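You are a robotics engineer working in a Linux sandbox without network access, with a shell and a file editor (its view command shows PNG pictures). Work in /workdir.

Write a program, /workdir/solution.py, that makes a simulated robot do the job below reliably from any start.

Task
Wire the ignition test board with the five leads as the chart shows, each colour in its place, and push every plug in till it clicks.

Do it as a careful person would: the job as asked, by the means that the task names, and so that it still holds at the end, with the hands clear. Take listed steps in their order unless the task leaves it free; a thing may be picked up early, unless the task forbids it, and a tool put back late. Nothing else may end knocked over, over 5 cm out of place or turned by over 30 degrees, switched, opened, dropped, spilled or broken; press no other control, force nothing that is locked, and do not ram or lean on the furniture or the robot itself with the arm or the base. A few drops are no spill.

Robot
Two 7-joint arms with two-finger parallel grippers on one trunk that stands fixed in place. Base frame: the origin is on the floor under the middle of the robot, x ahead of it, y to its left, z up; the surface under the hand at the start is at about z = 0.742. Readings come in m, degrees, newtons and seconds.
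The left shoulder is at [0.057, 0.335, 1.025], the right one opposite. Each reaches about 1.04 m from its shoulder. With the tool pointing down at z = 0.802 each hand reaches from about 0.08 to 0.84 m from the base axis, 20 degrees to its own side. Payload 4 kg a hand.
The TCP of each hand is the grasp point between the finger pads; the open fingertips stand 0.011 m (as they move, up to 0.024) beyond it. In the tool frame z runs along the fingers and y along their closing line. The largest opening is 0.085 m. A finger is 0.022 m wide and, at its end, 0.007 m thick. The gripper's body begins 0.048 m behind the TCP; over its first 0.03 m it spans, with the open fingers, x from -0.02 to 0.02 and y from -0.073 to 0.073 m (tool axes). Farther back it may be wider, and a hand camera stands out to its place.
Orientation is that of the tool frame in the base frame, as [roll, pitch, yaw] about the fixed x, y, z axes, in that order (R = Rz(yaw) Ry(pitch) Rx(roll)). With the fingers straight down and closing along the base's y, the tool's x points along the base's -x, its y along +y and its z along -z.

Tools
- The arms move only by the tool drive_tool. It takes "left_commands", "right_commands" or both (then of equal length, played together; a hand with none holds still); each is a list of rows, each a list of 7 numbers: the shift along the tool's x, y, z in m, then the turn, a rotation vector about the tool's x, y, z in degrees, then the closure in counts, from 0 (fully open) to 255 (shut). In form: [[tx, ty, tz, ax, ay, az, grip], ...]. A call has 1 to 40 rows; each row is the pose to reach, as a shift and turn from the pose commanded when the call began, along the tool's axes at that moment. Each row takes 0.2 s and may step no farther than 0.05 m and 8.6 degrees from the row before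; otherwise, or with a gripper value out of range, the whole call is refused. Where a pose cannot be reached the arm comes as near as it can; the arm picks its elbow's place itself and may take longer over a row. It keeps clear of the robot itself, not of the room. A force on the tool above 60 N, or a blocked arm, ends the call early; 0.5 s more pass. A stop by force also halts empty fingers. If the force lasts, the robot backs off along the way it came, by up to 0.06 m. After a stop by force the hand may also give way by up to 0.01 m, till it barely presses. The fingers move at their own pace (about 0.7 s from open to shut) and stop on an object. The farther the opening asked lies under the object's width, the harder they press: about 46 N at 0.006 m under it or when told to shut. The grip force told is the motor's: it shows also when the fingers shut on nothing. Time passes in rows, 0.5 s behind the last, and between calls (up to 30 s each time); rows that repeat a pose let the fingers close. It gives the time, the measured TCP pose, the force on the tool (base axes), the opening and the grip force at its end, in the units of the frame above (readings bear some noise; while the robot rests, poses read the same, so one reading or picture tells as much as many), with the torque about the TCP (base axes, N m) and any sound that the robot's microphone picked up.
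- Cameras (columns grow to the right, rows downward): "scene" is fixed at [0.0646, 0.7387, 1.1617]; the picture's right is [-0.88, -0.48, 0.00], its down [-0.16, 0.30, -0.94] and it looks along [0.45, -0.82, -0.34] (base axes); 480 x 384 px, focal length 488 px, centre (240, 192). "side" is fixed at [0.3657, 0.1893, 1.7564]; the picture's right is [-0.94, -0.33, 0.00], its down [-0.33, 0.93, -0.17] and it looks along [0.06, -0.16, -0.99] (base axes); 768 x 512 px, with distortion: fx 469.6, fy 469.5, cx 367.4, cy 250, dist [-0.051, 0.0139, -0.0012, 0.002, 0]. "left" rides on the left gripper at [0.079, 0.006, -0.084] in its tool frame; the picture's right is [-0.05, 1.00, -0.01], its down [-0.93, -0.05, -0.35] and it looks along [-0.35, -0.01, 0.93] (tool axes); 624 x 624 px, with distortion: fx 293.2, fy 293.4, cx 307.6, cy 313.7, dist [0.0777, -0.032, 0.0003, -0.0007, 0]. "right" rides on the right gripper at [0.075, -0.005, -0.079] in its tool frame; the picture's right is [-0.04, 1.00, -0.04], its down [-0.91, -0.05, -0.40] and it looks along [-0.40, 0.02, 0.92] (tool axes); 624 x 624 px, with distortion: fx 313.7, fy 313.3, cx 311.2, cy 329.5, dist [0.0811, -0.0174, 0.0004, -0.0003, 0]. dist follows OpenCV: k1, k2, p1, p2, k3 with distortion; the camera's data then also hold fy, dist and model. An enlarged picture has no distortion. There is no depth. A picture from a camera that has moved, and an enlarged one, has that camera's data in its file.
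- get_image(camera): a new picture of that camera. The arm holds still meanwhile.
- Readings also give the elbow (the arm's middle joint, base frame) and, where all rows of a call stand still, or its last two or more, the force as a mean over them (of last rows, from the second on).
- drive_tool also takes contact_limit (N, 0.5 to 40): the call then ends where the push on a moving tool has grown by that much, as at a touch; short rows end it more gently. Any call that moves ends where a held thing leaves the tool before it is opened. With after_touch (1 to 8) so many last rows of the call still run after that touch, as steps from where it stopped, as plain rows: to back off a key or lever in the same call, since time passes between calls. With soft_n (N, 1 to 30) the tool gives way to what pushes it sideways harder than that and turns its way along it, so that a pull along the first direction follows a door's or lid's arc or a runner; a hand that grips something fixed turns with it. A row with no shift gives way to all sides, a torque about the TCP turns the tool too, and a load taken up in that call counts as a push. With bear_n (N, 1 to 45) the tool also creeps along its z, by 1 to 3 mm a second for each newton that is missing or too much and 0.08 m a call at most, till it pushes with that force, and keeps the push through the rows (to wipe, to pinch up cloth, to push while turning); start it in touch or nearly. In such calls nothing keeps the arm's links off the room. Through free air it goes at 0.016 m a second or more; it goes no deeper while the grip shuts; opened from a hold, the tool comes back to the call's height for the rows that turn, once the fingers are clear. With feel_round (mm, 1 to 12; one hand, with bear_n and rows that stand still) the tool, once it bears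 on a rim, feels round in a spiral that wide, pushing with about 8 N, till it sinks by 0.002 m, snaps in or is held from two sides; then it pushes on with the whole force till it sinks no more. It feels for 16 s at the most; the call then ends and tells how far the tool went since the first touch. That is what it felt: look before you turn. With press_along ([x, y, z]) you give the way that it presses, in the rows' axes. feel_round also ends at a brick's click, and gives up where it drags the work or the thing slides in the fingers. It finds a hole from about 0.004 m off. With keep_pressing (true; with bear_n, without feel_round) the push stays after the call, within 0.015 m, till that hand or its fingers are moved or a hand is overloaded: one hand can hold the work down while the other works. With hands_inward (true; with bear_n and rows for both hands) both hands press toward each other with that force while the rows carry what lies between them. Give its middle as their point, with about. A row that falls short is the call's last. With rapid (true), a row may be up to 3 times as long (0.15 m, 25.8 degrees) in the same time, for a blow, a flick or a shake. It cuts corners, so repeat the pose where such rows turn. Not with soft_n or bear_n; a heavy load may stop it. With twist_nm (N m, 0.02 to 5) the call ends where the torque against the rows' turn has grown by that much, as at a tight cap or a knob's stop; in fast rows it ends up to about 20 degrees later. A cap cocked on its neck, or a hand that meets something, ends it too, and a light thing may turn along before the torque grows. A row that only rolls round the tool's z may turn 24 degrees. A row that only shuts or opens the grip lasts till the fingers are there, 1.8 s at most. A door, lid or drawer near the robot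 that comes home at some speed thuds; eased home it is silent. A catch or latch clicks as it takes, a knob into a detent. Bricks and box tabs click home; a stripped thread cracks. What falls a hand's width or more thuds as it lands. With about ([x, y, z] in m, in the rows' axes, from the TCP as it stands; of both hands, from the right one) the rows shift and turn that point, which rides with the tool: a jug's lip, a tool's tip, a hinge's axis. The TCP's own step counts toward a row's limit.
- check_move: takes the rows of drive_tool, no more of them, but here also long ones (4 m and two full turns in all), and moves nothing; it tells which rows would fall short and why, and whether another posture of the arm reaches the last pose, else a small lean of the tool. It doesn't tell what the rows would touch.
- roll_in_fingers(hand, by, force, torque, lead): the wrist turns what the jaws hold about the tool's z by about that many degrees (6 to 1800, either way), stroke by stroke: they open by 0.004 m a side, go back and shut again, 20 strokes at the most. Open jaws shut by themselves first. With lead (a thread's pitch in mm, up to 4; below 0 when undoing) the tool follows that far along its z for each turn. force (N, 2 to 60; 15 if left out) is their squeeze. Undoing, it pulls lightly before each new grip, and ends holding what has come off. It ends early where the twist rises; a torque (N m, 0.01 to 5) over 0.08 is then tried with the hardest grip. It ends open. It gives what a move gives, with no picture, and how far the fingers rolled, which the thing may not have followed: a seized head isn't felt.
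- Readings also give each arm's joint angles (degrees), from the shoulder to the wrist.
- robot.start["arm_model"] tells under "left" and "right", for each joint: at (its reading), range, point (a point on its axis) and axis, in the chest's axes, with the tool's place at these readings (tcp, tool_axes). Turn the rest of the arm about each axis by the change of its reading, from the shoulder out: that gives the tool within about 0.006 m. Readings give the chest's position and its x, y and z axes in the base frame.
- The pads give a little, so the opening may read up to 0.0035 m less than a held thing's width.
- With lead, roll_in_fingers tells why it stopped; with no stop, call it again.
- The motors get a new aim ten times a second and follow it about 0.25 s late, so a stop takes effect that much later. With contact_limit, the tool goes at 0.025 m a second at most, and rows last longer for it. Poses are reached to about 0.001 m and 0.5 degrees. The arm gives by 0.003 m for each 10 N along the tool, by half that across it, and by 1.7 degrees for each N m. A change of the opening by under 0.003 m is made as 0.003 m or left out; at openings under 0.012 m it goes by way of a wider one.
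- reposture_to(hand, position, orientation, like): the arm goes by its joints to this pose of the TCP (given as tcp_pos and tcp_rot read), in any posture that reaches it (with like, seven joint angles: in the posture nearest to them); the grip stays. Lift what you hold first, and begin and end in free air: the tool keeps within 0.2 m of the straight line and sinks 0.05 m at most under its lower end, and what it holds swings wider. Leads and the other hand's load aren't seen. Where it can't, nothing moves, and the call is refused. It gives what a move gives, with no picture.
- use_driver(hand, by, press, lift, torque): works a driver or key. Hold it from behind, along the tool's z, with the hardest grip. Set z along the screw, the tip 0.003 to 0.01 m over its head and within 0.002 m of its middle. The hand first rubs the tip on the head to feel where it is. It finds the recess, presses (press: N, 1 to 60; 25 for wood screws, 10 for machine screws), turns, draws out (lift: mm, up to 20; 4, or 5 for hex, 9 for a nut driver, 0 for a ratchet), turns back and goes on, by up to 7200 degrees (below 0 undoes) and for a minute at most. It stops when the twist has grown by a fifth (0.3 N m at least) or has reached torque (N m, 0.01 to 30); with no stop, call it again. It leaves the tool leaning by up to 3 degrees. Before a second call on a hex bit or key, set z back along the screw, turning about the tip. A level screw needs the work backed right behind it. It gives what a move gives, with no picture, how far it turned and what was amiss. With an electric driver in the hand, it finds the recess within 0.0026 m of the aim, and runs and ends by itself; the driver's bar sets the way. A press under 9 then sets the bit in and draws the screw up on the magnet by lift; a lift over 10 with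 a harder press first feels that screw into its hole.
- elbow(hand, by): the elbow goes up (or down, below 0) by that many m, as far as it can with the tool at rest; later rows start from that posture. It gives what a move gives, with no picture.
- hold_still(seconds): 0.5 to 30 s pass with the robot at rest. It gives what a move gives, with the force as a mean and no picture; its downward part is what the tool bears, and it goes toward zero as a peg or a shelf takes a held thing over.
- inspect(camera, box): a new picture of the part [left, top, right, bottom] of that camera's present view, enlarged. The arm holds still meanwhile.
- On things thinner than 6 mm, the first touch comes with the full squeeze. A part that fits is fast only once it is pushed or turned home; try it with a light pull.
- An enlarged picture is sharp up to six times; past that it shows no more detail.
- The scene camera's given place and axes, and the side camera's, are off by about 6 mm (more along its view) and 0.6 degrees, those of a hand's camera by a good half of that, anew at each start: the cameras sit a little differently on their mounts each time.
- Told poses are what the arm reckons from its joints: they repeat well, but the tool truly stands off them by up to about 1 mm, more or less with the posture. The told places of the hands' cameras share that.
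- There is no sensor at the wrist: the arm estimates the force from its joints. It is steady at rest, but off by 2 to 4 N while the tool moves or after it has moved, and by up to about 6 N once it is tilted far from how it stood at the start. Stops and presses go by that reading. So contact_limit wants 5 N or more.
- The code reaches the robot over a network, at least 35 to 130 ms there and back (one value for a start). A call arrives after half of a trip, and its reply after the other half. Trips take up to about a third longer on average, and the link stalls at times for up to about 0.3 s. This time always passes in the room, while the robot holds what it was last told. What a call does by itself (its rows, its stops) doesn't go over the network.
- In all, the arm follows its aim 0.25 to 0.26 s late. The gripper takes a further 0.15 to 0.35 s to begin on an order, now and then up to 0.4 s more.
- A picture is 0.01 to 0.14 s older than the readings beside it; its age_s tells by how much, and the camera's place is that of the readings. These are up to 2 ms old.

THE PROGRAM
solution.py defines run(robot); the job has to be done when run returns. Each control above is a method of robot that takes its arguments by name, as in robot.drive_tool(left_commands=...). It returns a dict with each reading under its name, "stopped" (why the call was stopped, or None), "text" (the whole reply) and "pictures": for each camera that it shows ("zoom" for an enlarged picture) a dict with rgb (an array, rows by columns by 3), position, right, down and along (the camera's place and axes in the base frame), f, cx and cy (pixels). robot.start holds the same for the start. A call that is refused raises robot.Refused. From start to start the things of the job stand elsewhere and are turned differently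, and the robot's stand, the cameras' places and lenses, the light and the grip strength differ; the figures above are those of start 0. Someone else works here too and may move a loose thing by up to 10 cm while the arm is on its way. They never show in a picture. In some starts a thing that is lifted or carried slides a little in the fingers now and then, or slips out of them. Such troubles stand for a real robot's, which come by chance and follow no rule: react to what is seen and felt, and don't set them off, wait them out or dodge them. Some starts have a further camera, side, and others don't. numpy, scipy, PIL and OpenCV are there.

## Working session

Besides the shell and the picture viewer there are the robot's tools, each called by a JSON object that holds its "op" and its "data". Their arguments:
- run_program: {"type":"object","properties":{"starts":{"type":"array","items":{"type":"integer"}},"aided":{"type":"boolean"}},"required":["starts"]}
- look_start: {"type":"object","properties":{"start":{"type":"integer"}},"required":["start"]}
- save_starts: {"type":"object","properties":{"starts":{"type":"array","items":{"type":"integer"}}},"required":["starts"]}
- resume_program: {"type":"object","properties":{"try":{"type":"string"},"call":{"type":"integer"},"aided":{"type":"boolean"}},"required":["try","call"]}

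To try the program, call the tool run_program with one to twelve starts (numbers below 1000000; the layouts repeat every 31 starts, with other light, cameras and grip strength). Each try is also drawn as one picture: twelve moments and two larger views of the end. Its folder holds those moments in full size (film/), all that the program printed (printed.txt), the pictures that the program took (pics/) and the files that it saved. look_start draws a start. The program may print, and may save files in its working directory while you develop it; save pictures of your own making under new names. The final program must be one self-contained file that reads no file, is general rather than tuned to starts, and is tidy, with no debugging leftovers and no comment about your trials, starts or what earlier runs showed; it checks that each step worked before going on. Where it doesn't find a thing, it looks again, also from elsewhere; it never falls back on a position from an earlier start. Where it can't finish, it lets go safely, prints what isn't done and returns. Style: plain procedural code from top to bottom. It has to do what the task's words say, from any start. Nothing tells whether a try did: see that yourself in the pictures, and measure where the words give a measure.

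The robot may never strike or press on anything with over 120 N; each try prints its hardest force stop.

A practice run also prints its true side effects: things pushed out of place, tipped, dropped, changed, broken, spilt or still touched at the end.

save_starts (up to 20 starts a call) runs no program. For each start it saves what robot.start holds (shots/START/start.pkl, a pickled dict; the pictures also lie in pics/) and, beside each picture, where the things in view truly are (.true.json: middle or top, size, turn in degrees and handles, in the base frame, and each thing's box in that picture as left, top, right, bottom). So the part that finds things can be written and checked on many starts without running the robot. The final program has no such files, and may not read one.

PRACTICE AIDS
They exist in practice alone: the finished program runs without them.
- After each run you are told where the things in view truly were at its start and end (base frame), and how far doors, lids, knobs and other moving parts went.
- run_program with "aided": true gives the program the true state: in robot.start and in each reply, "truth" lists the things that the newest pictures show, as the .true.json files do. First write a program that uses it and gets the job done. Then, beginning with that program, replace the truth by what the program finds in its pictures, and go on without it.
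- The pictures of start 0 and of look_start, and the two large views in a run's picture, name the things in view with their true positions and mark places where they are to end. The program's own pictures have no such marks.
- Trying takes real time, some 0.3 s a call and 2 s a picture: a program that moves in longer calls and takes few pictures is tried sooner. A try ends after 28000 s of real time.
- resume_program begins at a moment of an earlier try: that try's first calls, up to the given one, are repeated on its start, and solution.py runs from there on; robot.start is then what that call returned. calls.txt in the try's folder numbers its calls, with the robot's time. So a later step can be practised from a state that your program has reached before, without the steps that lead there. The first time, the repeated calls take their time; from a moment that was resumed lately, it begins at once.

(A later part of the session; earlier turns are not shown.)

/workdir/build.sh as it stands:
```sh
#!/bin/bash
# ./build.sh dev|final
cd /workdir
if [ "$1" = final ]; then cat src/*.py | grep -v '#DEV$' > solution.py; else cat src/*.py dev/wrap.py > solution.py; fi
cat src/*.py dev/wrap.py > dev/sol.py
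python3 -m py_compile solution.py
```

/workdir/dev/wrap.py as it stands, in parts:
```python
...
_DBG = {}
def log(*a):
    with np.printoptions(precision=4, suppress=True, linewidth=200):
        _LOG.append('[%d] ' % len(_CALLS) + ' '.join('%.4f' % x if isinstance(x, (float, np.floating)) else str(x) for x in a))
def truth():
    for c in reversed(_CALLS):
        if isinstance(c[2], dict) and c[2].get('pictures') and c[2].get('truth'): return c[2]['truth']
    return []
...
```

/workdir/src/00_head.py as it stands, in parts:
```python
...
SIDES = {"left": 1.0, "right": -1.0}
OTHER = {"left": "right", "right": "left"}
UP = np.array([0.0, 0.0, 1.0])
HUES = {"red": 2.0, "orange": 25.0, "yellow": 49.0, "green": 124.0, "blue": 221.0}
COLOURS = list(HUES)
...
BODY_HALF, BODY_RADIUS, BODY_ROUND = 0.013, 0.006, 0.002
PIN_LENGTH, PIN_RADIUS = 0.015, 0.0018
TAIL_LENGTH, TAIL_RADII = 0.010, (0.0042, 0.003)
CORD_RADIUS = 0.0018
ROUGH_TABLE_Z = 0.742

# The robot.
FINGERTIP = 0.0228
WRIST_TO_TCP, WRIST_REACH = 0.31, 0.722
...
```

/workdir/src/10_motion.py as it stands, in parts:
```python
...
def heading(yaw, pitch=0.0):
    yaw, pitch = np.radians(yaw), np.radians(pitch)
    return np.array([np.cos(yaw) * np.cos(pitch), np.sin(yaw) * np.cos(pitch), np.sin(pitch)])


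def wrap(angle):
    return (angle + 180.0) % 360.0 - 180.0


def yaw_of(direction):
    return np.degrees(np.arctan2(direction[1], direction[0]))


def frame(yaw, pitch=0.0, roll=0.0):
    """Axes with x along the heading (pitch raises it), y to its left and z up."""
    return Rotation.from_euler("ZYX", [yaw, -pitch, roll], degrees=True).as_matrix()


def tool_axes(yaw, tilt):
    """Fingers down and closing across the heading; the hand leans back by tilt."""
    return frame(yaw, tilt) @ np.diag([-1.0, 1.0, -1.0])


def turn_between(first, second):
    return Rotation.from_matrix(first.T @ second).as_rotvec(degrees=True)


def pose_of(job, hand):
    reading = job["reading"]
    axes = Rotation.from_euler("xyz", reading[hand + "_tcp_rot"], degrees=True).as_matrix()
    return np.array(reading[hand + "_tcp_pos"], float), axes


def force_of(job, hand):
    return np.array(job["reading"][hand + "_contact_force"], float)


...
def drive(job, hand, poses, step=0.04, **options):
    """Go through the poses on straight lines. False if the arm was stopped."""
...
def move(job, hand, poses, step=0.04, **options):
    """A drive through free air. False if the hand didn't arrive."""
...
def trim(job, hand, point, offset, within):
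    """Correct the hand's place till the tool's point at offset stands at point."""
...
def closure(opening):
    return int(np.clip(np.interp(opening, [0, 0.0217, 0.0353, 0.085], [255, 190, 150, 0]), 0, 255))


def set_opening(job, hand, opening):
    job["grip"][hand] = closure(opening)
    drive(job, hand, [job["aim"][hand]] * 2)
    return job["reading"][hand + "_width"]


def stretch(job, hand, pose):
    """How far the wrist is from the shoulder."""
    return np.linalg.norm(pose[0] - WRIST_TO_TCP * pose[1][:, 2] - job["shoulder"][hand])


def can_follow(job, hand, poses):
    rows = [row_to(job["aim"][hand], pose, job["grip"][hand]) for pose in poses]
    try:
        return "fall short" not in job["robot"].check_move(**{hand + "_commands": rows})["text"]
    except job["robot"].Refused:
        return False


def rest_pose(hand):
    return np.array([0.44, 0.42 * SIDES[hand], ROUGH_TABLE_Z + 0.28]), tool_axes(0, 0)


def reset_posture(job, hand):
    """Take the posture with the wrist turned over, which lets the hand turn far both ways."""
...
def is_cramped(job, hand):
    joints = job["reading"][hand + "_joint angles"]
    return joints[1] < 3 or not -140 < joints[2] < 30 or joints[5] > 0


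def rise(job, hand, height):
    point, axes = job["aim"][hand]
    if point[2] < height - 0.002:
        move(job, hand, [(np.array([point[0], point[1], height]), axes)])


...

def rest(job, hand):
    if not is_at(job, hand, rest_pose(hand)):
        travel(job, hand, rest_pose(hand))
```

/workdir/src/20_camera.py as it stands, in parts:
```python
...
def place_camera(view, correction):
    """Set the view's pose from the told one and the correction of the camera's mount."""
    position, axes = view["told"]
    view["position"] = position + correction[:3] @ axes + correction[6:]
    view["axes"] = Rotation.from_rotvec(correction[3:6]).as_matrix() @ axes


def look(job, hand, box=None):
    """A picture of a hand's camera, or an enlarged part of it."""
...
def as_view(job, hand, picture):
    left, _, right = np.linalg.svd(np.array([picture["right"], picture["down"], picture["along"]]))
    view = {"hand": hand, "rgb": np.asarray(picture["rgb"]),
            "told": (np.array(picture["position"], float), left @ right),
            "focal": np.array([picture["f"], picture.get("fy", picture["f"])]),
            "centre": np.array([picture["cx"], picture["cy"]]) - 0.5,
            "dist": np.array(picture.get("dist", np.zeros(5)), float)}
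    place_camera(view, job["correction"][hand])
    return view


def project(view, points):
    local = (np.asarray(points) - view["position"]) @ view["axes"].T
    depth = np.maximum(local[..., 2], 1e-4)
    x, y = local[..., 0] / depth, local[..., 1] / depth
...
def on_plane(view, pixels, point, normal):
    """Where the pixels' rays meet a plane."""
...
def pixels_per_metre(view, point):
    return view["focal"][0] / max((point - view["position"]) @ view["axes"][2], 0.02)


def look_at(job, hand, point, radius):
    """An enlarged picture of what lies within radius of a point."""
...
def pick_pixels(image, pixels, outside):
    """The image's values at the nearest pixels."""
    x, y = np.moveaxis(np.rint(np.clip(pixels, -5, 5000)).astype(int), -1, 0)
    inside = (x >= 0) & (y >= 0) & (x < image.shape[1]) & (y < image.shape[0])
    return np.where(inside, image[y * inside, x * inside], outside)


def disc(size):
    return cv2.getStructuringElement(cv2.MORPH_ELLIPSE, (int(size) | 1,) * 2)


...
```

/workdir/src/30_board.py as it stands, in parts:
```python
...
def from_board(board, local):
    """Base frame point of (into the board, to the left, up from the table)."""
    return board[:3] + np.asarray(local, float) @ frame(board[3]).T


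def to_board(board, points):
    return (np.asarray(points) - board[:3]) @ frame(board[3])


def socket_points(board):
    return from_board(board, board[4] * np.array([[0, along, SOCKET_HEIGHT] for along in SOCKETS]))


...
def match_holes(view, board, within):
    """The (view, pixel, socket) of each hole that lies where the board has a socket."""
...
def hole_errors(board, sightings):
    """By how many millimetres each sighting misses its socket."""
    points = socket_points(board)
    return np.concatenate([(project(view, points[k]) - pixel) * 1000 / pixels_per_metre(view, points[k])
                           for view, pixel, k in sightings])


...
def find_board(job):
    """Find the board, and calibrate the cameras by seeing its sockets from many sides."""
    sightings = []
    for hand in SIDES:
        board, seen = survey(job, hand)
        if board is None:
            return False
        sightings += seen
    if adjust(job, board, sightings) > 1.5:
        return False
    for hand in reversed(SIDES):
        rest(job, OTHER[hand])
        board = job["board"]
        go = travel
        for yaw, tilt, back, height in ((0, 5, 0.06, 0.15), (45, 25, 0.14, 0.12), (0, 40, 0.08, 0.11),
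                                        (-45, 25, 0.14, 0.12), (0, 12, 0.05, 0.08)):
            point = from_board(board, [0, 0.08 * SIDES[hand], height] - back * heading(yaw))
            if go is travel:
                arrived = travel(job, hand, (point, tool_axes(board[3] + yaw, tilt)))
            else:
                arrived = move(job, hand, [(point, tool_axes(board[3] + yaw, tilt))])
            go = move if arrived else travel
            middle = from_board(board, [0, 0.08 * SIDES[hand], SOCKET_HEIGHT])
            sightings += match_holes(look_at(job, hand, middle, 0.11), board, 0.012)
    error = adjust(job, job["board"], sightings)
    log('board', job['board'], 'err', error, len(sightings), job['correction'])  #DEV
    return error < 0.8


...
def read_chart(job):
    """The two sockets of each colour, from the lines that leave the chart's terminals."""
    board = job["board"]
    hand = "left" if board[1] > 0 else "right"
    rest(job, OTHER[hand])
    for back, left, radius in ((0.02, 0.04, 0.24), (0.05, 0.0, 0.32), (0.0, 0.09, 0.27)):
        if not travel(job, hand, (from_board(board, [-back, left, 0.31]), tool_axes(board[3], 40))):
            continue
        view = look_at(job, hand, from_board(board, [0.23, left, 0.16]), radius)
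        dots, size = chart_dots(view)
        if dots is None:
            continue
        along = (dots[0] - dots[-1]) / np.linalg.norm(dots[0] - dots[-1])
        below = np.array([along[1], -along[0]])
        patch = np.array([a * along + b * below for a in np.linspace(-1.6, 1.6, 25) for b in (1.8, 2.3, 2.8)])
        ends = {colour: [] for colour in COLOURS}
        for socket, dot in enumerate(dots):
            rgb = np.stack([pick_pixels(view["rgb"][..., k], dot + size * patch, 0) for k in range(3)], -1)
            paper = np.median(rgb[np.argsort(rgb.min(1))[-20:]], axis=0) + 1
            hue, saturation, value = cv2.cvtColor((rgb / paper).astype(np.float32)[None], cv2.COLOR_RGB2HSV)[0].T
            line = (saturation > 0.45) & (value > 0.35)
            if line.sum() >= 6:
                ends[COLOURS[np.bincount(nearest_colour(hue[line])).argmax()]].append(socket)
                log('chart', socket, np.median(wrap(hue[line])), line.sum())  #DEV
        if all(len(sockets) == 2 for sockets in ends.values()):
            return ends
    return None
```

```bash
cd /workdir; python3 - <<'E'
import re
def sub(f,a,b):
    s=open(f).read(); assert a in s,(f,a); open(f,'w').write(s.replace(a,b))
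sub('src/00_head.py','FINGERTIP = 0.0228','FINGERTIP, PAD_HALF, PAD_THICK = 0.0238, 0.011, 0.007')
sub('src/00_head.py','ROUGH_TABLE_Z = 0.742','''CORD_LENGTH = 0.34
ROUGH_TABLE_Z = 0.742
# The case, its battery, its other parts and the chart, in the board's frame: (from, to).
BOARD_BOXES = np.array([[[0.0, -0.262, -1], [0.12, 0.322, 0.066]],
                        [[0.035, -0.255, -1], [0.11, -0.15, 0.16]],
                        [[0.045, -0.15, -1], [0.11, 0.30, 0.125]],
                        [[0.17, -0.25, -1], [0.40, 0.35, 0.32]]])''')
s=open('src/10_motion.py').read()
a=s.index('def rise('); b=s.index('def rest(job')
s=s[:a]+'''def raised(job, hand, pose, height):
    """The pose lifted to a height, and drawn toward the shoulder if it would be out of reach."""
    point = np.array([pose[0][0], pose[0][1], max(pose[0][2], height)])
    limit = max(stretch(job, hand, pose), WRIST_REACH - 0.01)
    while stretch(job, hand, (point, pose[1])) > limit:
        point -= 0.002 * heading(yaw_of(point - job["shoulder"][hand]))
    return point, pose[1]


def travel(job, hand, pose):
    """Bring the empty hand to a pose, over all that stands on the table."""
    clear = ROUGH_TABLE_Z + 0.215
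    if stretch(job, hand, pose) > WRIST_REACH:
        return False
    for again in (True, False):
        way = [raised(job, hand, job["aim"][hand], clear), raised(job, hand, pose, clear), pose]
        yaws = [yaw_of(-axes[:, 0]) for _, axes in way[:2]]
        if abs(yaws[0] - yaws[1]) > 120:
            way.insert(1, ((way[0][0] + way[1][0]) / 2, tool_axes(np.mean(yaws), 0)))
        if not is_cramped(job, hand) and can_follow(job, hand, way) and move(job, hand, way):
            return True
        if again:
            move(job, hand, [raised(job, hand, job["aim"][hand], clear + 0.05)])
            reset_posture(job, hand)
    log('travel failed', hand, pose[0])  #DEV
    return False


'''+s[b:]
s=s.replace("[0, 0.0217, 0.0353, 0.085], [255, 190, 150, 0]","[0, 0.0215, 0.0353, 0.085], [255, 190, 150, 0]")
s=s.replace('''        travel(job, hand, rest_pose(hand))
''','''        travel(job, hand, rest_pose(hand))
        if job["reading"][hand + "_joint angles"][2] < -95:
            reset_posture(job, hand)
            move(job, hand, [rest_pose(hand)])
''')
open('src/10_motion.py','w').write(s)
s=open('src/30_board.py').read()
a=s.index('        go = travel'); b=s.index('            middle = from_board(board, [0, 0.08')
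s=s[:a]+'''        arrived = False
        for yaw, tilt, back, height in ((0, -5, 0.07, 0.16), (45, 15, 0.12, 0.13), (0, 30, 0.05, 0.14),
                                        (-45, 15, 0.12, 0.13), (0, 10, 0.05, 0.08)):
            point = from_board(board, [0, 0.08 * SIDES[hand], height] - back * heading(yaw))
            pose = within_reach(job, hand, (point, tool_axes(board[3] + yaw, tilt)))
            arrived = move(job, hand, [pose]) if arrived else travel(job, hand, pose)
'''+s[b:]
s=s.replace("        if not travel(job, hand, (from_board(board, [-back, left, 0.31]), tool_axes(board[3], 40))):","        pose = from_board(board, [-back, left, 0.31]), tool_axes(board[3], 40)\n        if not travel(job, hand, within_reach(job, hand, pose)):")
s=re.sub(r".*log\('chart'.*\n","",s)
open('src/30_board.py','w').write(s)
sub('src/10_motion.py','''def raised(job, hand, pose, height):
    """The pose lifted to a height, and drawn toward the shoulder if it would be out of reach."""
    point = np.array([pose[0][0], pose[0][1], max(pose[0][2], height)])
    limit = max(stretch(job, hand, pose), WRIST_REACH - 0.01)
    while stretch(job, hand, (point, pose[1])) > limit:
        point -= 0.002 * heading(yaw_of(point - job["shoulder"][hand]))
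    return point, pose[1]
''','''def within_reach(job, hand, pose):
    """The pose, drawn toward the shoulder as far as the arm's length asks."""
    point, axes = pose
    while stretch(job, hand, (point, axes)) > WRIST_REACH - 0.005:
        point = point - 0.002 * heading(yaw_of(point - job["shoulder"][hand]))
    return point, axes


def raised(job, hand, pose, height):
    return within_reach(job, hand, (np.maximum(pose[0], [-9, -9, height]), pose[1]))
''')
sub('src/20_camera.py','''    place_camera(view, job["correction"][hand])
    return view


def project''','''    place_camera(view, job["correction"][hand])
    view["tool"] = pose_of(job, hand)
    view["opening"] = job["reading"][hand + "_width"]
    return view


def project''')
E
cat > src/40_leads.py <<'E'


# ---------------------------------------------------------------- seeing the leads
# A plug is {"colour": index, "pose": [x, y, z, yaw, pitch, roll]}: its body's middle and the
# way its pin points. In a view's labels, values under 0 are no lead:

TABLE, ELSE, UNSEEN = -1, -2, -3


def tint(rgb):
    red, green, blue = np.moveaxis(np.log(rgb + 8), -1, 0)
    return np.stack([red - green, blue - (red + green) / 2], -1)


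def label_colours(job, view):
    """Sort the pixels into the leads' colours; the warm ones are told from the wood beside them."""
    board = job["board"]
    rgb = view["smooth"] = cv2.GaussianBlur(view["rgb"].astype(np.float32), (0, 0), 0.8)
    hue, saturation, value = np.moveaxis(cv2.cvtColor(rgb, cv2.COLOR_RGB2HSV), -1, 0)
    view["hue"], view["chroma"] = hue, saturation * value
    tcp, axes = view["tool"]
    reach = np.interp(view["opening"], [0.03, 0.085], [FINGERTIP, 0.012]) + 0.002
    tips = [[PAD_HALF, side * (view["opening"] / 2 + PAD_THICK), reach] for side in (-1, 1)]
    view["finger_row"] = project(view, tcp + tips @ axes.T)[:, 1].min()

    rows, columns = np.mgrid[4:rgb.shape[0]:8, 4:rgb.shape[1]:8].reshape(2, -1)
    spots = to_board(board, on_plane(view, np.c_[columns, rows], board[:3], UP))
    wood = ((rows < view["finger_row"]) & (np.abs(spots[:, 0] + 0.17) < 0.16) & (np.abs(spots[:, 1]) < 0.42)
            & (np.abs(wrap(hue[rows, columns] - 45)) < 55) & (saturation[rows, columns] > 0.1))
    if wood.sum() > 150:
        job["wood"] = np.median(rgb[rows[wood], columns[wood]], axis=0)
    wood = job["wood"]
    unlike = np.linalg.norm(tint(rgb) - tint(wood), axis=-1)
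    warm = (unlike > 0.3) & (saturation > max(1.08 - wood.min() / wood.max(), 0.45))
    bright = value / wood.max()
    angle = wrap(hue)
    masks = [warm & (angle > -25) & (angle < 14.5) & (bright > 0.45),
             warm & (angle >= 14.5) & (angle < 36) & (bright > 1.05),
             warm & (angle >= 36) & (angle < 72) & (bright > 1.05),
             (hue > 97) & (hue < 165) & (saturation > 0.33) & (unlike > 0.3) & (bright > 0.35),
             (hue > 200) & (hue < 250) & (saturation > 0.45) & (bright > 0.45)]
    labels = np.where((unlike < 0.25) & (bright > 0.4), TABLE, ELSE).astype(np.int8)
    cord = 2 * CORD_RADIUS * view["focal"][0] / (1.3 * (view["position"][2] - board[2]))
    for colour, mask in enumerate(masks):
        labels[cv2.morphologyEx(mask.astype(np.uint8), cv2.MORPH_OPEN, disc(min(cord / 3, 5))) > 0] = colour
    view["labels"] = labels
    return view


def labels_at(view, points):
    pixels = project(view, points)
    return np.where(pixels[..., 1] < view["finger_row"], pick_pixels(view["labels"], pixels, UNSEEN), UNSEEN)


def table_grid(board, low, high, cell):
    """Points on the table between two corners of the board's frame."""
    x, y = np.mgrid[low[0]:high[0]:cell, low[1]:high[1]:cell]
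    return from_board(board, np.stack([x, y, 0 * x], -1))


def plug_stencil():
    """Points (mm) on and around a plug seen from above, and what its colour there counts."""
    groups = [(range(-11, 12, 2), (-4, 0, 4), 1.0), ((-15, -18, -21), (-2.3, 2.3), 0.25),
              ((-25, -28, -31), (0,), 0.15), (range(-12, 13, 4), (-10, 10), -0.35),
              ((17, 20, 23, 26), (-3, 0, 3), -0.4), ((-19, -23, -27), (-7, 7), -0.25)]
    return np.array([[x, y, weight / len(xs) / len(ys)] for xs, ys, weight in groups for x in xs for y in ys])


def spot_plugs(job, views, colours, low, high):
    """Likely plugs in a part of the table, the likeliest first."""
    board, stencil = job["board"], plug_stencil()
    grid = table_grid(board, low, high, 0.001)
    yaws = np.arange(0, 360, 7.5)
    offsets = np.array([stencil[:, :2] @ frame(yaw)[:2, :2].T * board[4] for yaw in yaws])
    offsets = np.rint(offsets).astype(int)
    found = []
    for height in (0.006, 0.011, 0.017, 0.023, 0.030, 0.038):
        seen = np.array([labels_at(view, grid + height * board[4] * UP) for view in views])
        covered = ((seen >= 0) | (seen == UNSEEN)).all(0) & (seen >= 0).any(0)
        looks = np.maximum((seen != UNSEEN).sum(0), 1)
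        for colour in colours:
            share = np.pad(covered * (0.3 + 0.7 * np.sqrt((seen == colour).sum(0) / looks)), 40)
            thick = cv2.blur(share, (9, 9))
            cells = 2 * np.argwhere(thick[::2, ::2] > 0.66)[:1500]
            if not len(cells):
                continue
            where = cells[:, None, None] + offsets
            scores = share[where[..., 0], where[..., 1]] @ stencil[:, 2]
            for cell, score in zip(cells - 40, scores):
                point = grid[tuple(cell)] + height * board[4] * UP
                found.append({"colour": colour, "score": score.max() - 2 * height,
                              "pose": np.r_[point, wrap(yaws[score.argmax()] + board[3]), 0, 0]})
    plugs = []
    for plug in sorted(found, key=lambda plug: -plug["score"]):
        if plug["score"] > 0.6 and not any(overlap(plug, other) for other in plugs):
            plugs.append(plug)
    return plugs


def in_plug(pose, points):
    return (points - pose[:3]) @ frame(*pose[3:])


def from_plug(pose, local):
    return pose[:3] + np.asarray(local) @ frame(*pose[3:]).T


def overlap(plug, other):
    along, across, _ = np.abs((plug["pose"][:3] - other["pose"][:3]) @ frame(other["pose"][3]))
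    return plug["colour"] == other["colour"] and along < 0.027 and across < 0.009


def plug_parts(size):
    """Body, tail and pin, each as the corners of a convex shape."""
    def ring(x, radius):
        return [[x, *(radius * heading(a)[:2])] for a in range(0, 360, 20)]

    octant = np.array([heading(a, b) for a in (0, 30, 60, 90) for b in (0, 30, 60)] + [UP])
    core = np.array([BODY_HALF, BODY_RADIUS, BODY_RADIUS]) - BODY_ROUND
    body = np.vstack([(core + BODY_ROUND * octant) * [a, b, c]
                      for a in (-1, 1) for b in (-1, 1) for c in (-1, 1)])
    tail = ring(-BODY_HALF, TAIL_RADII[0]) + ring(-BODY_HALF - TAIL_LENGTH, TAIL_RADII[1])
    end = BODY_HALF + PIN_LENGTH
    pin = ring(BODY_HALF, PIN_RADIUS) + ring(end - 0.002, PIN_RADIUS) + ring(end, PIN_RADIUS / 2)
    return [size * np.array(part) for part in (body, tail, pin)]


def outline(view, pose, parts):
    """Points of the plug's outline in a view: (in the plug's frame, outward way, on the pin)."""
    hulls = []
    for part in parts:
        pixels = project(view, from_plug(pose, part)).astype(np.float32)
        order = cv2.convexHull(pixels, returnPoints=False)[:, 0]
        hulls.append((pixels[np.r_[order, order[0]]], part[np.r_[order, order[0]]]))
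    millimetre = pixels_per_metre(view, pose[:3]) / 1000
    found = []
    for number, (pixels, points) in enumerate(hulls):
        sides = np.diff(pixels, axis=0)
        run = np.r_[0, np.cumsum(np.linalg.norm(sides, axis=1) + 1e-6)]
        for at in np.arange(0, run[-1], millimetre * (0.5 if number == 2 else 1)):
            k = np.searchsorted(run, at, "right") - 1
            share = (at - run[k]) / (run[k + 1] - run[k])
            pixel = (pixels[k] + share * sides[k]).tolist()
            if all(cv2.pointPolygonTest(hull[0], pixel, True) < -0.7 * millimetre
                   for other, hull in enumerate(hulls) if other != number):
                outward = np.array([sides[k, 1], -sides[k, 0]]) / (run[k + 1] - run[k])
                found.append([*(points[k] + share * (points[k + 1] - points[k])), *outward, number == 2])
    found = np.reshape(found, (-1, 6))
    return found[:, :3], found[:, 3:5], found[:, 5] > 0


def colour_strength(view, colour):
    """How strongly each pixel shows a lead's colour."""
    if ("strength", colour) not in view:
        own = view["labels"] == colour
        middle = HUES[COLOURS[colour]]
        middle += np.median(wrap(view["hue"][own] - middle)) if own.any() else 0
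        wide = 18 if colour < 3 else 55
        gate = np.clip(2 - 2 * np.abs(wrap(view["hue"] - middle)) / wide, 0, 1)
        level = np.median(view["chroma"][own]) if own.any() else 100
        view["strength", colour] = (view["chroma"] * gate / level).astype(np.float32)
    return view["strength", colour]


def behind_pads(view, points):
    """Which points a finger of the view's own hand hides or touches."""
    tcp, axes = view["tool"]
    eye, points = (view["position"] - tcp) @ axes, (points - tcp) @ axes
    way = points + np.linspace(0, 0.4, 25)[:, None, None] * (eye - points)
    return ((np.abs(way[..., 0]) < PAD_HALF + 0.001) & (way[..., 2] < FINGERTIP + 0.001)
            & (np.abs(way[..., 1]) > view["opening"] / 2 - 0.0015)).any(0)


def find_edges(view, plug, parts, within):
    """For points of the outline, the edge in the picture near each: (points, pixels, outward)."""
    points, outward, on_pin = outline(view, plug["pose"], parts)
    shown = ~behind_pads(view, from_plug(plug["pose"], points))
    points, outward, on_pin = points[shown], outward[shown], on_pin[shown]
    if not len(points):
        return points, outward, outward, 0
    pixels = project(view, from_plug(plug["pose"], points))
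    span = max(within * pixels_per_metre(view, plug["pose"][:3]), 2.5)
    steps = np.arange(-span - 1.5, span + 1.6, 0.25)
    where = (pixels[:, None] + steps[:, None] * outward[:, None]).astype(np.float32)
    strength = cv2.remap(colour_strength(view, plug["colour"]), where, None, cv2.INTER_LINEAR,
                         borderMode=cv2.BORDER_REPLICATE)
    rgb = cv2.remap(view["smooth"], where, None, cv2.INTER_LINEAR, borderMode=cv2.BORDER_REPLICATE)
    look_of = np.dstack([tint(rgb) * 2.5, np.log(rgb.mean(-1) + 8) * 0.5])
    fall = np.where(on_pin[:, None], np.linalg.norm(look_of[:, :-12] - look_of[:, 12:], axis=-1),
                    strength[:, :-12] - strength[:, 12:])
    steps = steps[6:-6]
    best = (fall * (1 - 0.5 * (steps / span) ** 2)).argmax(1)
    good = (fall[np.arange(len(best)), best] > 0.12) & (best > 0) & (best < len(steps) - 1)
    edges = pixels + steps[best][:, None] * outward
    return points[good], edges[good], outward[good], len(points)


def fit_plug(job, views, plug, doubts, searches=(0.004, 0.0025, 0.0012, 0.0007)):
    """Fit the plug's outline to the pictures. doubts(pose) weighs what is known beforehand.

    The result's "support" is the share of the outline that lies on an edge.
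    """
    parts = plug_parts(job["board"][4])
    plug = dict(plug, support=0.0)
    for within in searches:
        edges = [(view, *find_edges(view, plug, parts, within)) for view in views]

        def misses(pose):
            return np.concatenate([((project(view, from_plug(pose, points)) - pixels) * outward).sum(1)
                                   / pixels_per_metre(view, pose[:3]) for view, points, pixels, outward, _ in edges])

        def errors(pose):
            miss = misses(pose) / (within / 4)
            return np.r_[np.sign(miss) * np.sqrt(np.log1p(miss ** 2)), doubts(pose)]

        if sum(len(edge[1]) for edge in edges) < 12:
            return dict(plug, support=0.0)
        plug["pose"] = least_squares(errors, plug["pose"], x_scale=[0.001] * 3 + [3, 3, 10], max_nfev=15).x
        plug["support"] = (np.abs(misses(plug["pose"])) < 0.0004).sum() / sum(edge[4] for edge in edges)
    return plug


def fit_lying_plug(job, views, plug):
    """Fit a plug on the table, trying both ways round."""
    def doubts(pose):
        return [(pose[2] - plug["pose"][2]) / 0.004, pose[4] / 6, pose[5] / 6]

    fits = [fit_plug(job, views, dict(plug, pose=plug["pose"] + [0, 0, 0, turn, 0, 0]), doubts)
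            for turn in (0, 180)]
    best = max(fits, key=lambda fit: fit["support"])
    best["pose"][3] = wrap(best["pose"][3])
    return best


def lead_beads(job, views, low, high, cell):
    """The leads in a part of the table as balls: rows of x, y, z, radius, colour."""
    board = job["board"]
    heights = np.r_[CORD_RADIUS * board[4]:0.062:1.5 * cell]
    grid = table_grid(board, low, high, cell)
    best = np.zeros((len(COLOURS), *grid.shape[:2], 3))
    for view in views:
        view["depth"] = sum(cv2.distanceTransform((view["labels"] == colour).astype(np.uint8), cv2.DIST_L2, 5)
                            for colour in range(len(COLOURS)))
    for height in heights:
        cells = np.argwhere(labels_at(views[0], grid + height * UP) != TABLE)
        points = grid[tuple(cells.T)] + height * UP
        seen = np.array([labels_at(view, points) for view in views])
        keep = ((seen >= 0) | (seen == UNSEEN)).all(0) & (seen >= 0).any(0)
        cells, points, seen = cells[keep], points[keep], seen[:, keep]
        room = np.array([pick_pixels(view["depth"], project(view, points), 0)
                         * ((points - view["position"]) @ view["axes"][2]) / view["focal"][0] for view in views])
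        for colour in range(len(COLOURS)):
            count = (seen == colour).sum(0)
            radius = np.minimum(np.where(seen == colour, room, 1).min(0), height + 0.001)
            score = radius * (0.6 + 0.4 * count / len(views)) * (1 - 4 * height)
            better = (count >= (2 if height > 0.007 else 1)) & (score > best[(colour, *cells.T, 0)])
            better &= count + (seen == UNSEEN).sum(0) >= 2
            best[(colour, *cells[better].T)] = np.c_[score, 0 * score + height, radius][better]
    beads = []
    for colour, layer in enumerate(best):
        score = layer[..., 0]
        ridge = (layer[..., 2] > 0.0009) & (score >= 0.8 * ndimage.maximum_filter(score, 3))
        beads.append(np.c_[grid[ridge] + layer[ridge, 1:2] * UP, layer[ridge, 2], np.full(ridge.sum(), colour)])
    return np.vstack(beads)


def overview(job):
    """Both cameras look down on the table before the board."""
    board = job["board"]
    views = []
    for hand in sorted(SIDES, key=lambda hand: job["aim"][hand][0][2]):
        job["grip"][hand] = 0
        point = from_board(board, [-0.17, 0.025 + 0.17 * SIDES[hand], 0.29])
        travel(job, hand, within_reach(job, hand, (point, tool_axes(board[3], 3))))
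    for hand in SIDES:
        views.append(label_colours(job, look(job, hand)))
    low, high = (-0.42, -0.44), (0.0, 0.50)
    return {"views": views, "plugs": spot_plugs(job, views, range(len(COLOURS)), low, high),
            "beads": lead_beads(job, views, low, high, 0.0015)}


def close_look(job, hand, plug):
    """Three near pictures of a plug: gives the plug as measured, and the leads round it."""
    board, middle = job["board"], plug["pose"][:3]
    aim = middle - 0.02 * heading(plug["pose"][3])
    job["grip"][hand] = 0
    views = []
    for back, left, tilt in ((0.04, 0.11, 0), (0.04, -0.11, 0), (0.17, 0.0, 8)):
        axes = tool_axes(board[3], tilt)
        eye = aim + frame(board[3]) @ [-back, left * SIDES[hand], 0]
        point = eye - axes @ job["camera"][hand]["mount"][0]
        point[2] = board[2] + 0.21
        pose = within_reach(job, hand, (point, axes))
        if not (move(job, hand, [pose]) if views else travel(job, hand, pose)):
            return None, None
        views.append(label_colours(job, look_at(job, hand, aim, 0.10)))
    spot = to_board(board, middle)[:2]
    near = [other for other in spot_plugs(job, views, [plug["colour"]], spot - 0.06, spot + 0.06)[:3]
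            if np.linalg.norm(other["pose"][:2] - middle[:2]) < 0.03]
    fits = [fit_lying_plug(job, views, other) for other in near]
    log('close', [(f['pose'], round(f['score'], 2), round(f['support'], 2)) for f in fits])  #DEV
    spot = to_board(board, aim)[:2]
    beads = lead_beads(job, views, spot - 0.09, np.minimum(spot + 0.09, [0, 9]), 0.0008)
    _DBG['close'] = views, fits, beads  #DEV
    fits = [fit for fit in fits if fit["support"] > 0.35]
    if not fits:
        return None, beads
    return max(fits, key=lambda fit: fit["support"] - 20 * np.linalg.norm(fit["pose"][:2] - middle[:2])), beads
E
cat > src/50_grip.py <<'E'


# ---------------------------------------------------------------- gripping

def hand_points():
    """Points on the hand's outside in the tool frame, the fingers a little open."""
    boxes = [((-0.011, 0.011), 0.028, (-0.02, 0.024)), ((-0.018, 0.018), 0.048, (-0.04, -0.02)),
             ((-0.020, 0.020), 0.068, (-0.09, -0.055)), ((-0.039, 0.039), 0.04, (-0.25, -0.10)),
             ((-0.056, -0.03), 0.018, (-0.125, -0.083)), ((0.06, 0.105), 0.028, (-0.12, -0.075)),
             ((0.04, 0.088), 0.048, (-0.17, -0.143))]
    return np.array([[x, y, z] for xs, half, zs in boxes for x in np.linspace(*xs, 3)
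                     for y in np.linspace(-half, half, 5) for z in np.linspace(*zs, 4)])


HAND_POINTS = hand_points()


def board_clearance(job, pose):
    points = to_board(job["board"], pose[0] + HAND_POINTS @ pose[1].T)[:, None]
    boxes = BOARD_BOXES * job["board"][4]
    return np.maximum(boxes[:, 0] - points, points - boxes[:, 1]).max(2).min()


def can_turn_to(job, hand, point, yaw):
    inward = -SIDES[hand] * yaw_of(point - job["shoulder"][hand])
    return -172 < SIDES[hand] * yaw < 140 - 0.7 * inward


def clash(beads, tip, axes, opening, margin):
    """How much lead lies in the way of fingers that come down to tip and close."""
    x, y, z = ((beads[:, :3] - tip) @ axes).T
    radius = beads[:, 3]
    outer = opening / 2 + np.where(z - radius < -0.006, 2 * PAD_THICK, PAD_THICK)
    depth = np.min([PAD_HALF + margin - np.abs(x), outer + margin - np.abs(y), 0.0003 - z], axis=0) + radius
    beside = np.abs(y) - radius > opening / 2 + PAD_THICK
    return (np.clip(depth / 0.0015, 0, 1) * np.where(beside & (radius < 0.003), 0.05, 1)).sum()


def beads_around(job, plug, beads):
    """The beads near a plug that are neither it nor the beginning of its cord."""
    size = job["board"][4]
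    along, left, up = in_plug(plug["pose"] * [1, 1, 1, 1, 1, 0], beads[:, :3]).T
    behind = np.maximum(-along - (BODY_HALF + TAIL_LENGTH) * size, 0)
    own = ((beads[:, 4] == plug["colour"]) & (along < BODY_HALF * size + 0.003) & (behind < 0.015)
           & (np.abs(left) < BODY_RADIUS * size + 0.0008) & (np.abs(up) < 0.025))
    return beads[~own & (np.hypot(along, left) < 0.06)]


def insertion_pose(job, socket, tilt):
    """About where the hand is when it has pushed a plug home."""
    axes = tool_axes(job["board"][3], tilt)
    return socket_points(job["board"])[socket] - 0.012 * heading(job["board"][3]) - FINGERTIP * axes[:, 2], axes


def plan_grip(job, hand, plug, beads, socket=None, margin=0.0012):
    """The best grip on a plug's body, fit for that socket if one is given."""
    table, size = job["board"][2], job["board"][4]
    middle, (yaw, pitch, roll) = plug["pose"][:3], plug["pose"][3:]
    if not can_turn_to(job, hand, middle, yaw):
        return None
    beads = beads_around(job, plug, beads)
    width = 2 * size * (BODY_ROUND + (BODY_RADIUS - BODY_ROUND) * np.abs(heading(roll)).sum())
    best = None
    for lean, lean_cost in ((9, 0), (4, 0.3), (16, 0.6), (24, 1.5)):
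        tilt = float(np.clip(lean + pitch, -20, 35))
        axes = tool_axes(yaw, tilt)
        if socket is not None and (not 3 < tilt - pitch < 30 or stretch(
                job, hand, insertion_pose(job, socket, tilt - pitch)) > WRIST_REACH - 0.012):
            continue
        corner = PAD_HALF * abs(np.sin(np.radians(tilt)))
        for back, back_cost in ((0.003, 0), (0.007, 0.6), (0.011, 1.6)):
            centre = middle + (BODY_HALF * size - PAD_HALF - back) * heading(yaw, pitch)
            pose = centre - (FINGERTIP - 0.004) * axes[:, 2], axes
            if stretch(job, hand, pose) > WRIST_REACH - 0.012 or board_clearance(job, pose) < 0.002:
                continue
            deepest = min(centre[2] - table - corner - 0.0008, 0.006)
            for depth in {deepest, min(deepest, 0.003), min(deepest, centre[2] - table - corner - 0.0042 * size)}:
                if depth < -0.0003:
                    continue
                for gap, shift in ((0.006, 0), (0.004, 0), (0.002, 0), (0.004, 0.0022), (0.004, -0.0022)):
                    tip = centre - depth * UP + shift * axes[:, 1]
                    blocked = clash(beads, tip, axes, width + 2 * gap, margin)
                    cost = (lean_cost + back_cost + 0.7 * blocked + 150 * (0.006 - gap + abs(shift))
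                            + 500 * max(0.0035 - depth, 0) - 20 * depth - 30 * abs(shift))
                    if best is None or cost < best["cost"]:
                        best = {"cost": cost, "blocked": blocked, "tip": tip, "axes": axes, "shift": shift,
                                "opening": width + 2 * gap, "depth": depth, "tilt": tilt, "yaw": yaw}
    return best


def feel_table(job, hand, scene):
    """Touch a free spot of the table, to know the height of the fingertips."""
    spot = free_spot(job, scene, from_board(job["board"], [-0.13, 0.12 * SIDES[hand], 0]), [hand])
    axes = tool_axes(job["board"][3], 0)
    job["grip"][hand] = closure(0.014)
    if spot is None or not travel(job, hand, (spot + (FINGERTIP + 0.008) * UP, axes)):
        return
    if not drive(job, hand, [(spot + (FINGERTIP - 0.006) * UP, axes)], 0.0007, contact_limit=5):
        offset = pose_of(job, hand)[0][2] - spot[2] - FINGERTIP
        log('touch', hand, spot, offset, force_of(job, hand))  #DEV
        if abs(offset) < 0.003:
            job["tip_offset"][hand] = offset
    move(job, hand, [(spot + (FINGERTIP + 0.05) * UP, axes)])


def free_spot(job, scene, wish, hands, allowed=None):
    """A point of bare table before the board, near the wished one and in reach of the hands."""
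    board = job["board"]
    grid = table_grid(board, (-0.30, -0.36), (0.0, 0.42), 0.002)
    seen = np.array([labels_at(view, grid + 0.002 * UP) for view in scene["views"]])
    bare = (seen == TABLE).any(0) & ~(seen >= 0).any(0)
    room = ndimage.distance_transform_edt(np.pad(bare, 1))[1:-1, 1:-1] * 0.002
    local = to_board(board, grid)
    good = (room > 0.016) & (np.abs(local[..., 0] + 0.15) < 0.09) & (np.abs(local[..., 1] - 0.03) < 0.3)
    axes = tool_axes(board[3], 0)
    for hand in hands:
        wrist = grid + (FINGERTIP + WRIST_TO_TCP + 0.05) * UP
        good &= np.linalg.norm(wrist - job["shoulder"][hand], axis=-1) < WRIST_REACH - 0.015
    if allowed is not None:
        good &= allowed(grid)
    if not good.any():
        return None
    cost = np.linalg.norm(grid - wish, axis=-1) - 8 * np.minimum(room, 0.036)
    return grid[good][cost[good].argmin()]


def close_on(job, hand, grip):
    """Come down along the fingers and shut them: the width held, or None if the way was barred."""
    axes = grip["axes"]
    point = grip["tip"] - FINGERTIP * axes[:, 2] + job["tip_offset"][hand] * UP
    job["grip"][hand] = closure(grip["opening"])
    if not travel(job, hand, (point - 0.05 * axes[:, 2], axes)):
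        return None
    if grip.get("still_there") and not grip["still_there"]():
        return None
    if drive(job, hand, [(point - 0.014 * axes[:, 2], axes)], 0.005, contact_limit=7):
        trim(job, hand, point - 0.014 * axes[:, 2], np.zeros(3), 0.0008)
        aim = job["aim"][hand][0] + 0.014 * axes[:, 2]
        if drive(job, hand, [(aim, axes)], 0.002, contact_limit=6):
            trim(job, hand, point, np.zeros(3), 0.0008)
    short = (point - pose_of(job, hand)[0]) @ axes[:, 2]
    log('down', (pose_of(job, hand)[0] - point) @ axes * 1000, force_of(job, hand))  #DEV
    if short > 0.0025:
        return None
    return set_opening(job, hand, 0)


def let_go(job, hand, opening=0.022):
    """Open the fingers a little and draw them back along their length."""
    set_opening(job, hand, max(opening, job["reading"][hand + "_width"] + 0.004))
    point, axes = job["aim"][hand]
    drive(job, hand, [within_reach(job, hand, (point - 0.06 * axes[:, 2], axes))], 0.015)


def held_plug(job, hand, held, view=None):
    """Measure how the plug sits in the fingers. held has its middle and axes in the tool frame."""
    size = job["board"][4]
    if abs(job["reading"][hand + "_width"] - 2 * BODY_RADIUS * size) > 0.0018:
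        return None
    tcp, axes = pose_of(job, hand)
    if view is None:
        view = label_colours(job, look_at(job, hand, tcp + axes @ held["middle"], 0.03))
    best = None
    for slide, turn in ((0, 0), (0.004, 0), (-0.004, 0), (0, 14), (0, -14), (0.008, 0), (0, 28), (0, -28)):
        middle = held["middle"] + [slide, 0, 0]
        turned = Rotation.from_euler("y", turn, degrees=True).as_matrix() @ held["axes"]
        yaw, down, roll = Rotation.from_matrix(axes @ turned).as_euler("ZYX", degrees=True)

        def doubts(pose):
            return np.r_[((pose[:3] - tcp) @ axes - middle) / [0.002, 0.001, 0.001],
                         turn_between(axes @ turned, frame(*pose[3:])) / [0.3, 4, 0.3]]

        plug = {"colour": held["colour"], "pose": np.r_[tcp + axes @ middle, yaw, -down, roll]}
        plug = fit_plug(job, [view], plug, doubts, (0.004, 0.002, 0.001, 0.0005))
        if best is None or plug["support"] > best["support"]:
            best = plug
        if best["support"] > 0.75:
            break
    found = {"colour": held["colour"], "middle": (best["pose"][:3] - tcp) @ axes,
             "axes": axes.T @ frame(*best["pose"][3:]), "view": view}
    found["pin"] = found["middle"] + (BODY_HALF + PIN_LENGTH) * size * found["axes"][:, 0]
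    log('held', found['middle'] * 1000, 'pin', found['pin'] * 1000, 'lean', lean_of(found), 'was', held['middle'] * 1000, lean_of(held), 'support', best['support'])  #DEV
    _DBG['held'] = view, best  #DEV
    return found if best["support"] > 0.45 else None


def lean_of(held):
    """The hand's tilt that makes the held plug level."""
    return np.degrees(np.arctan2(held["axes"][2, 0], -held["axes"][0, 0]))


def pick_up(job, hand, plug, grip):
    """Grip a plug's body and lift it: how it sits in the fingers, or None with the hand empty."""
    def still_there():
        view = label_colours(job, look_at(job, hand, plug["pose"][:3], 0.045))
        scale = np.array([0.001, 0.001, 0.0001, 2, 0.3, 0.3])
        seen = fit_plug(job, [view], plug, lambda pose: (pose - plug["pose"]) / scale)
        shift = seen["pose"][:3] - plug["pose"][:3]
        log('again', shift @ grip['axes'] * 1000, seen['pose'][3] - plug['pose'][3], seen['support'])  #DEV
        return seen["support"] > 0.3 and np.linalg.norm(shift) < 0.003

    width = close_on(job, hand, dict(grip, still_there=still_there))
    log('width', width)  #DEV
    if width is None or abs(width - 2 * BODY_RADIUS * job["board"][4]) > 0.0018:
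        let_go(job, hand, grip["opening"])
        return None
    tcp, axes = pose_of(job, hand)
    middle = (plug["pose"][:3] + job["tip_offset"][hand] * UP - tcp) @ axes * [1, 0, 1]
    held = {"colour": plug["colour"], "middle": middle, "axes": axes.T @ frame(grip["yaw"], plug["pose"][4])}
    drive(job, hand, [(job["aim"][hand][0] - 0.035 * grip["axes"][:, 2], grip["axes"])], 0.01)
    return held
E
cat > src/60_insert.py <<'E'


# ---------------------------------------------------------------- plugging in

def pin_pose(job, held, socket, offset):
    """The hand's pose with the plug square to the board and its pin's end offset from a socket."""
    board = job["board"]
    axes = tool_axes(board[3], lean_of(held))
    pin = held["middle"] + (BODY_HALF + PIN_LENGTH) * board[4] * held["axes"][:, 0]
    return socket_points(board)[socket] + frame(board[3]) @ offset - axes @ pin, axes


def carry(job, hand, goal):
    """Take what is held away from the board and across to a pose; stop if its cord pulls."""
    board = job["board"]
    point, axes = job["aim"][hand]
    local = to_board(board, point)
    away = from_board(board, [min(local[0], -0.11), local[1], max(local[2], goal[0][2] - board[2])])
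    return move(job, hand, [within_reach(job, hand, (away, axes)), goal], 0.02, contact_limit=8)


def locate_socket(job, sightings):
    """Shift the board to where the hand's own camera now sees its sockets."""
    before = np.r_[job["board"][:2], job["table"], job["board"][3:]]

    def errors(change):
        return np.r_[hole_errors(before + np.r_[change, 0], sightings) / 0.12, change / [0.005, 0.005, 0.0008, 0.4]]

    fit = least_squares(errors, np.zeros(4), x_scale=[0.001, 0.001, 0.001, 1], loss="soft_l1", f_scale=2)
    log('socket', [int(k) for _, _, k in sightings], fit.x * [1000, 1000, 1000, 1], np.abs(fit.fun[:-4]).max() * 0.12)  #DEV
    job["board"] = before + np.r_[fit.x, 0]


def pin_depth(job, hand, held, socket):
    tcp, axes = pose_of(job, hand)
    return (tcp + axes @ held["pin"] - socket_points(job["board"])[socket]) @ heading(job["board"][3])


def push_home(job, hand, held, socket, idle):
    """Push on a millimetre at a time till the plug clicks, then take the push off."""
    inward = heading(job["board"][3])
    for _ in range(30):
        force = force_of(job, hand) - idle
        push = -force @ inward
        depth = pin_depth(job, hand, held, socket)
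        log('push %.1f' % (depth * 1000), np.round(force @ frame(job['board'][3]), 1))  #DEV
        if clicked(job) or push > 48 or depth > PIN_LENGTH * job["board"][4] + 0.003:
            break
        sideways = force + push * inward
        give = 0.00006 * np.sign(sideways) * np.maximum(np.abs(sideways) - 3, 0)
        point, axes = job["aim"][hand]
        drive(job, hand, [(point + 0.001 * inward + give, axes)])
    point, axes = job["aim"][hand]
    ahead = (point - pose_of(job, hand)[0]) @ inward
    drive(job, hand, [(point - max(ahead - 0.0005, 0) * inward, axes)])
    return clicked(job)


def clicked(job):
    return "snap" in job["heard"] or "click" in job["heard"]


def plug_in(job, hand, held, socket):
    """Take the held plug to a socket and push it home. The hand ends empty."""
    if not carry(job, hand, pin_pose(job, held, socket, [-0.09, 0, 0.035])):
        return put_down(job, hand, held)
    seen = held_plug(job, hand, held)
    if seen is None or not 0 < lean_of(seen) < 35:
        return put_down(job, hand, seen or held)
    held = seen
    aside = -np.sign(job["camera"][hand]["mount"][0][1])
    for attempt in range(3):
        sightings = []
        for offset, radius in (([-0.012, 0.02 * aside, 0.05], 0.07), ([-0.012, 0.002 * aside, 0], 0.036)):
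            move(job, hand, [pin_pose(job, held, socket, offset * np.array([1, 1, 0]) + [0, 0, 0.045]),
                             pin_pose(job, held, socket, offset)], 0.015)
            middle = socket_points(job["board"])[socket] - (0.02 if offset[2] == 0 else 0) * UP
            view = look_at(job, hand, middle, radius)
            found = match_holes(view, job["board"], 0.012)
            sightings += found
            if found:
                locate_socket(job, sightings)
        seen = held_plug(job, hand, held, label_colours(job, view))
        if seen is None:
            return put_down(job, hand, held)
        held = seen
        point, axes = pin_pose(job, held, socket, [-0.004, 0, 0])
        move(job, hand, [(point, axes)])
        trim(job, hand, point + axes @ held["pin"], held["pin"], 0.0005)
        idle = force_of(job, hand)
        job["heard"] = ""
        point, axes = job["aim"][hand]
        drive(job, hand, [(point + 0.012 * heading(job["board"][3]), axes)], 0.0015, contact_limit=10)
        log('entered', pin_depth(job, hand, held, socket), force_of(job, hand) - idle)  #DEV
        if pin_depth(job, hand, held, socket) > 0.0035:
            home = push_home(job, hand, held, socket, idle)
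            look_at(job, hand, socket_points(job["board"])[socket], 0.03)  #DEV
            let_go(job, hand)
            return home
        move(job, hand, [pin_pose(job, held, socket, [-0.012, 0, 0])])
    return put_down(job, hand, held)


def put_down(job, hand, held):
    """Lay the held plug on the table, clear of the board, and let go."""
    board = job["board"]
    point, axes = job["aim"][hand]
    local = to_board(board, point)
    above = from_board(board, [min(local[0], -0.09), local[1], local[2]])
    drive(job, hand, [(above, axes)], 0.01, contact_limit=10)
    point = job["aim"][hand][0]
    drive(job, hand, [(np.r_[point[:2], board[2] + FINGERTIP + 0.007], axes)], 0.005, contact_limit=6)
    let_go(job, hand)
    log('put down')  #DEV
    return False
E
cat > src/90_main.py <<'E'


# ---------------------------------------------------------------- the job

def begin(robot):
    start = robot.start
    job = {"robot": robot, "reading": start, "heard": "", "aim": {}, "camera": {}, "shoulder": {},
           "grip": {hand: 0 for hand in SIDES}, "correction": {hand: np.zeros(9) for hand in SIDES},
           "tip_offset": {hand: 0.0 for hand in SIDES}, "wood": np.array([120.0, 100.0, 70.0])}
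    for hand in SIDES:
        tcp, axes = job["aim"][hand] = pose_of(job, hand)
        view = job["camera"][hand] = look(job, hand)
        view["mount"] = (view["told"][0] - tcp) @ axes, view["told"][1] @ axes
        job["shoulder"][hand] = np.add(start["chest position"], start["arm_model"][hand]["point"][1])
    _DBG['job'] = job  #DEV
    return job


def run(robot):
    job = begin(robot)
    for hand in SIDES:
        reset_posture(job, hand)
    find_board(job)
    job["table"] = job["board"][2]
    chart = read_chart(job)
    scene = overview(job)
    for hand in SIDES:
        rest(job, OTHER[hand])
        feel_table(job, hand, scene)
    done = set()
    for name in ["green", "green", "blue", "blue", "orange", "orange", "red", "red", "yellow", "yellow"]:
        scene = overview(job)
        sockets = socket_points(job["board"])
        plugs = [p for p in scene["plugs"] if COLOURS[p["colour"]] == name
                 and all(np.linalg.norm(p["pose"][:3] - sockets[k]) > 0.028 for k in done)]
        free = [k for k in chart[name] if k not in done]
        log('scene', [(COLOURS[p['colour']][0], round(p['score'], 2)) for p in scene['plugs']])
        options = []
        for plug in plugs[:len(free)]:
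            for k in free:
                for hand in SIDES:
                    grip = plan_grip(job, hand, plug, scene["beads"], k, 0)
                    if grip:
                        options.append((grip["cost"] + 5 * np.linalg.norm(plug["pose"][:3] - sockets[k]) + 5 * stretch(job, hand, insertion_pose(job, k, 9)), len(options), plug, k, hand))
        if not options:
            log('no option', name)
            continue
        cost, _, plug, k, hand = min(options)
        log('TAKE', name, plug['pose'], k, hand, cost)
        rest(job, OTHER[hand])
        plug, beads = close_look(job, hand, plug)
        log('truth', [(t['centre'], t['yaw'] + 90, t['tilt']) for t in truth() if t['name'] == name + ' plug'])
        grip = plug and plan_grip(job, hand, plug, beads, k)
        log('grip', grip and {a: round(float(b), 4) for a, b in grip.items() if a not in ('axes', 'tip')})
        held = grip and pick_up(job, hand, plug, grip)
        if held and plug_in(job, hand, held, k):
            done.add(k)
        job["board"][2] = job["table"]
    overview(job)
    print(sorted(done))
E
./build.sh dev
```

```text
(no output)
```

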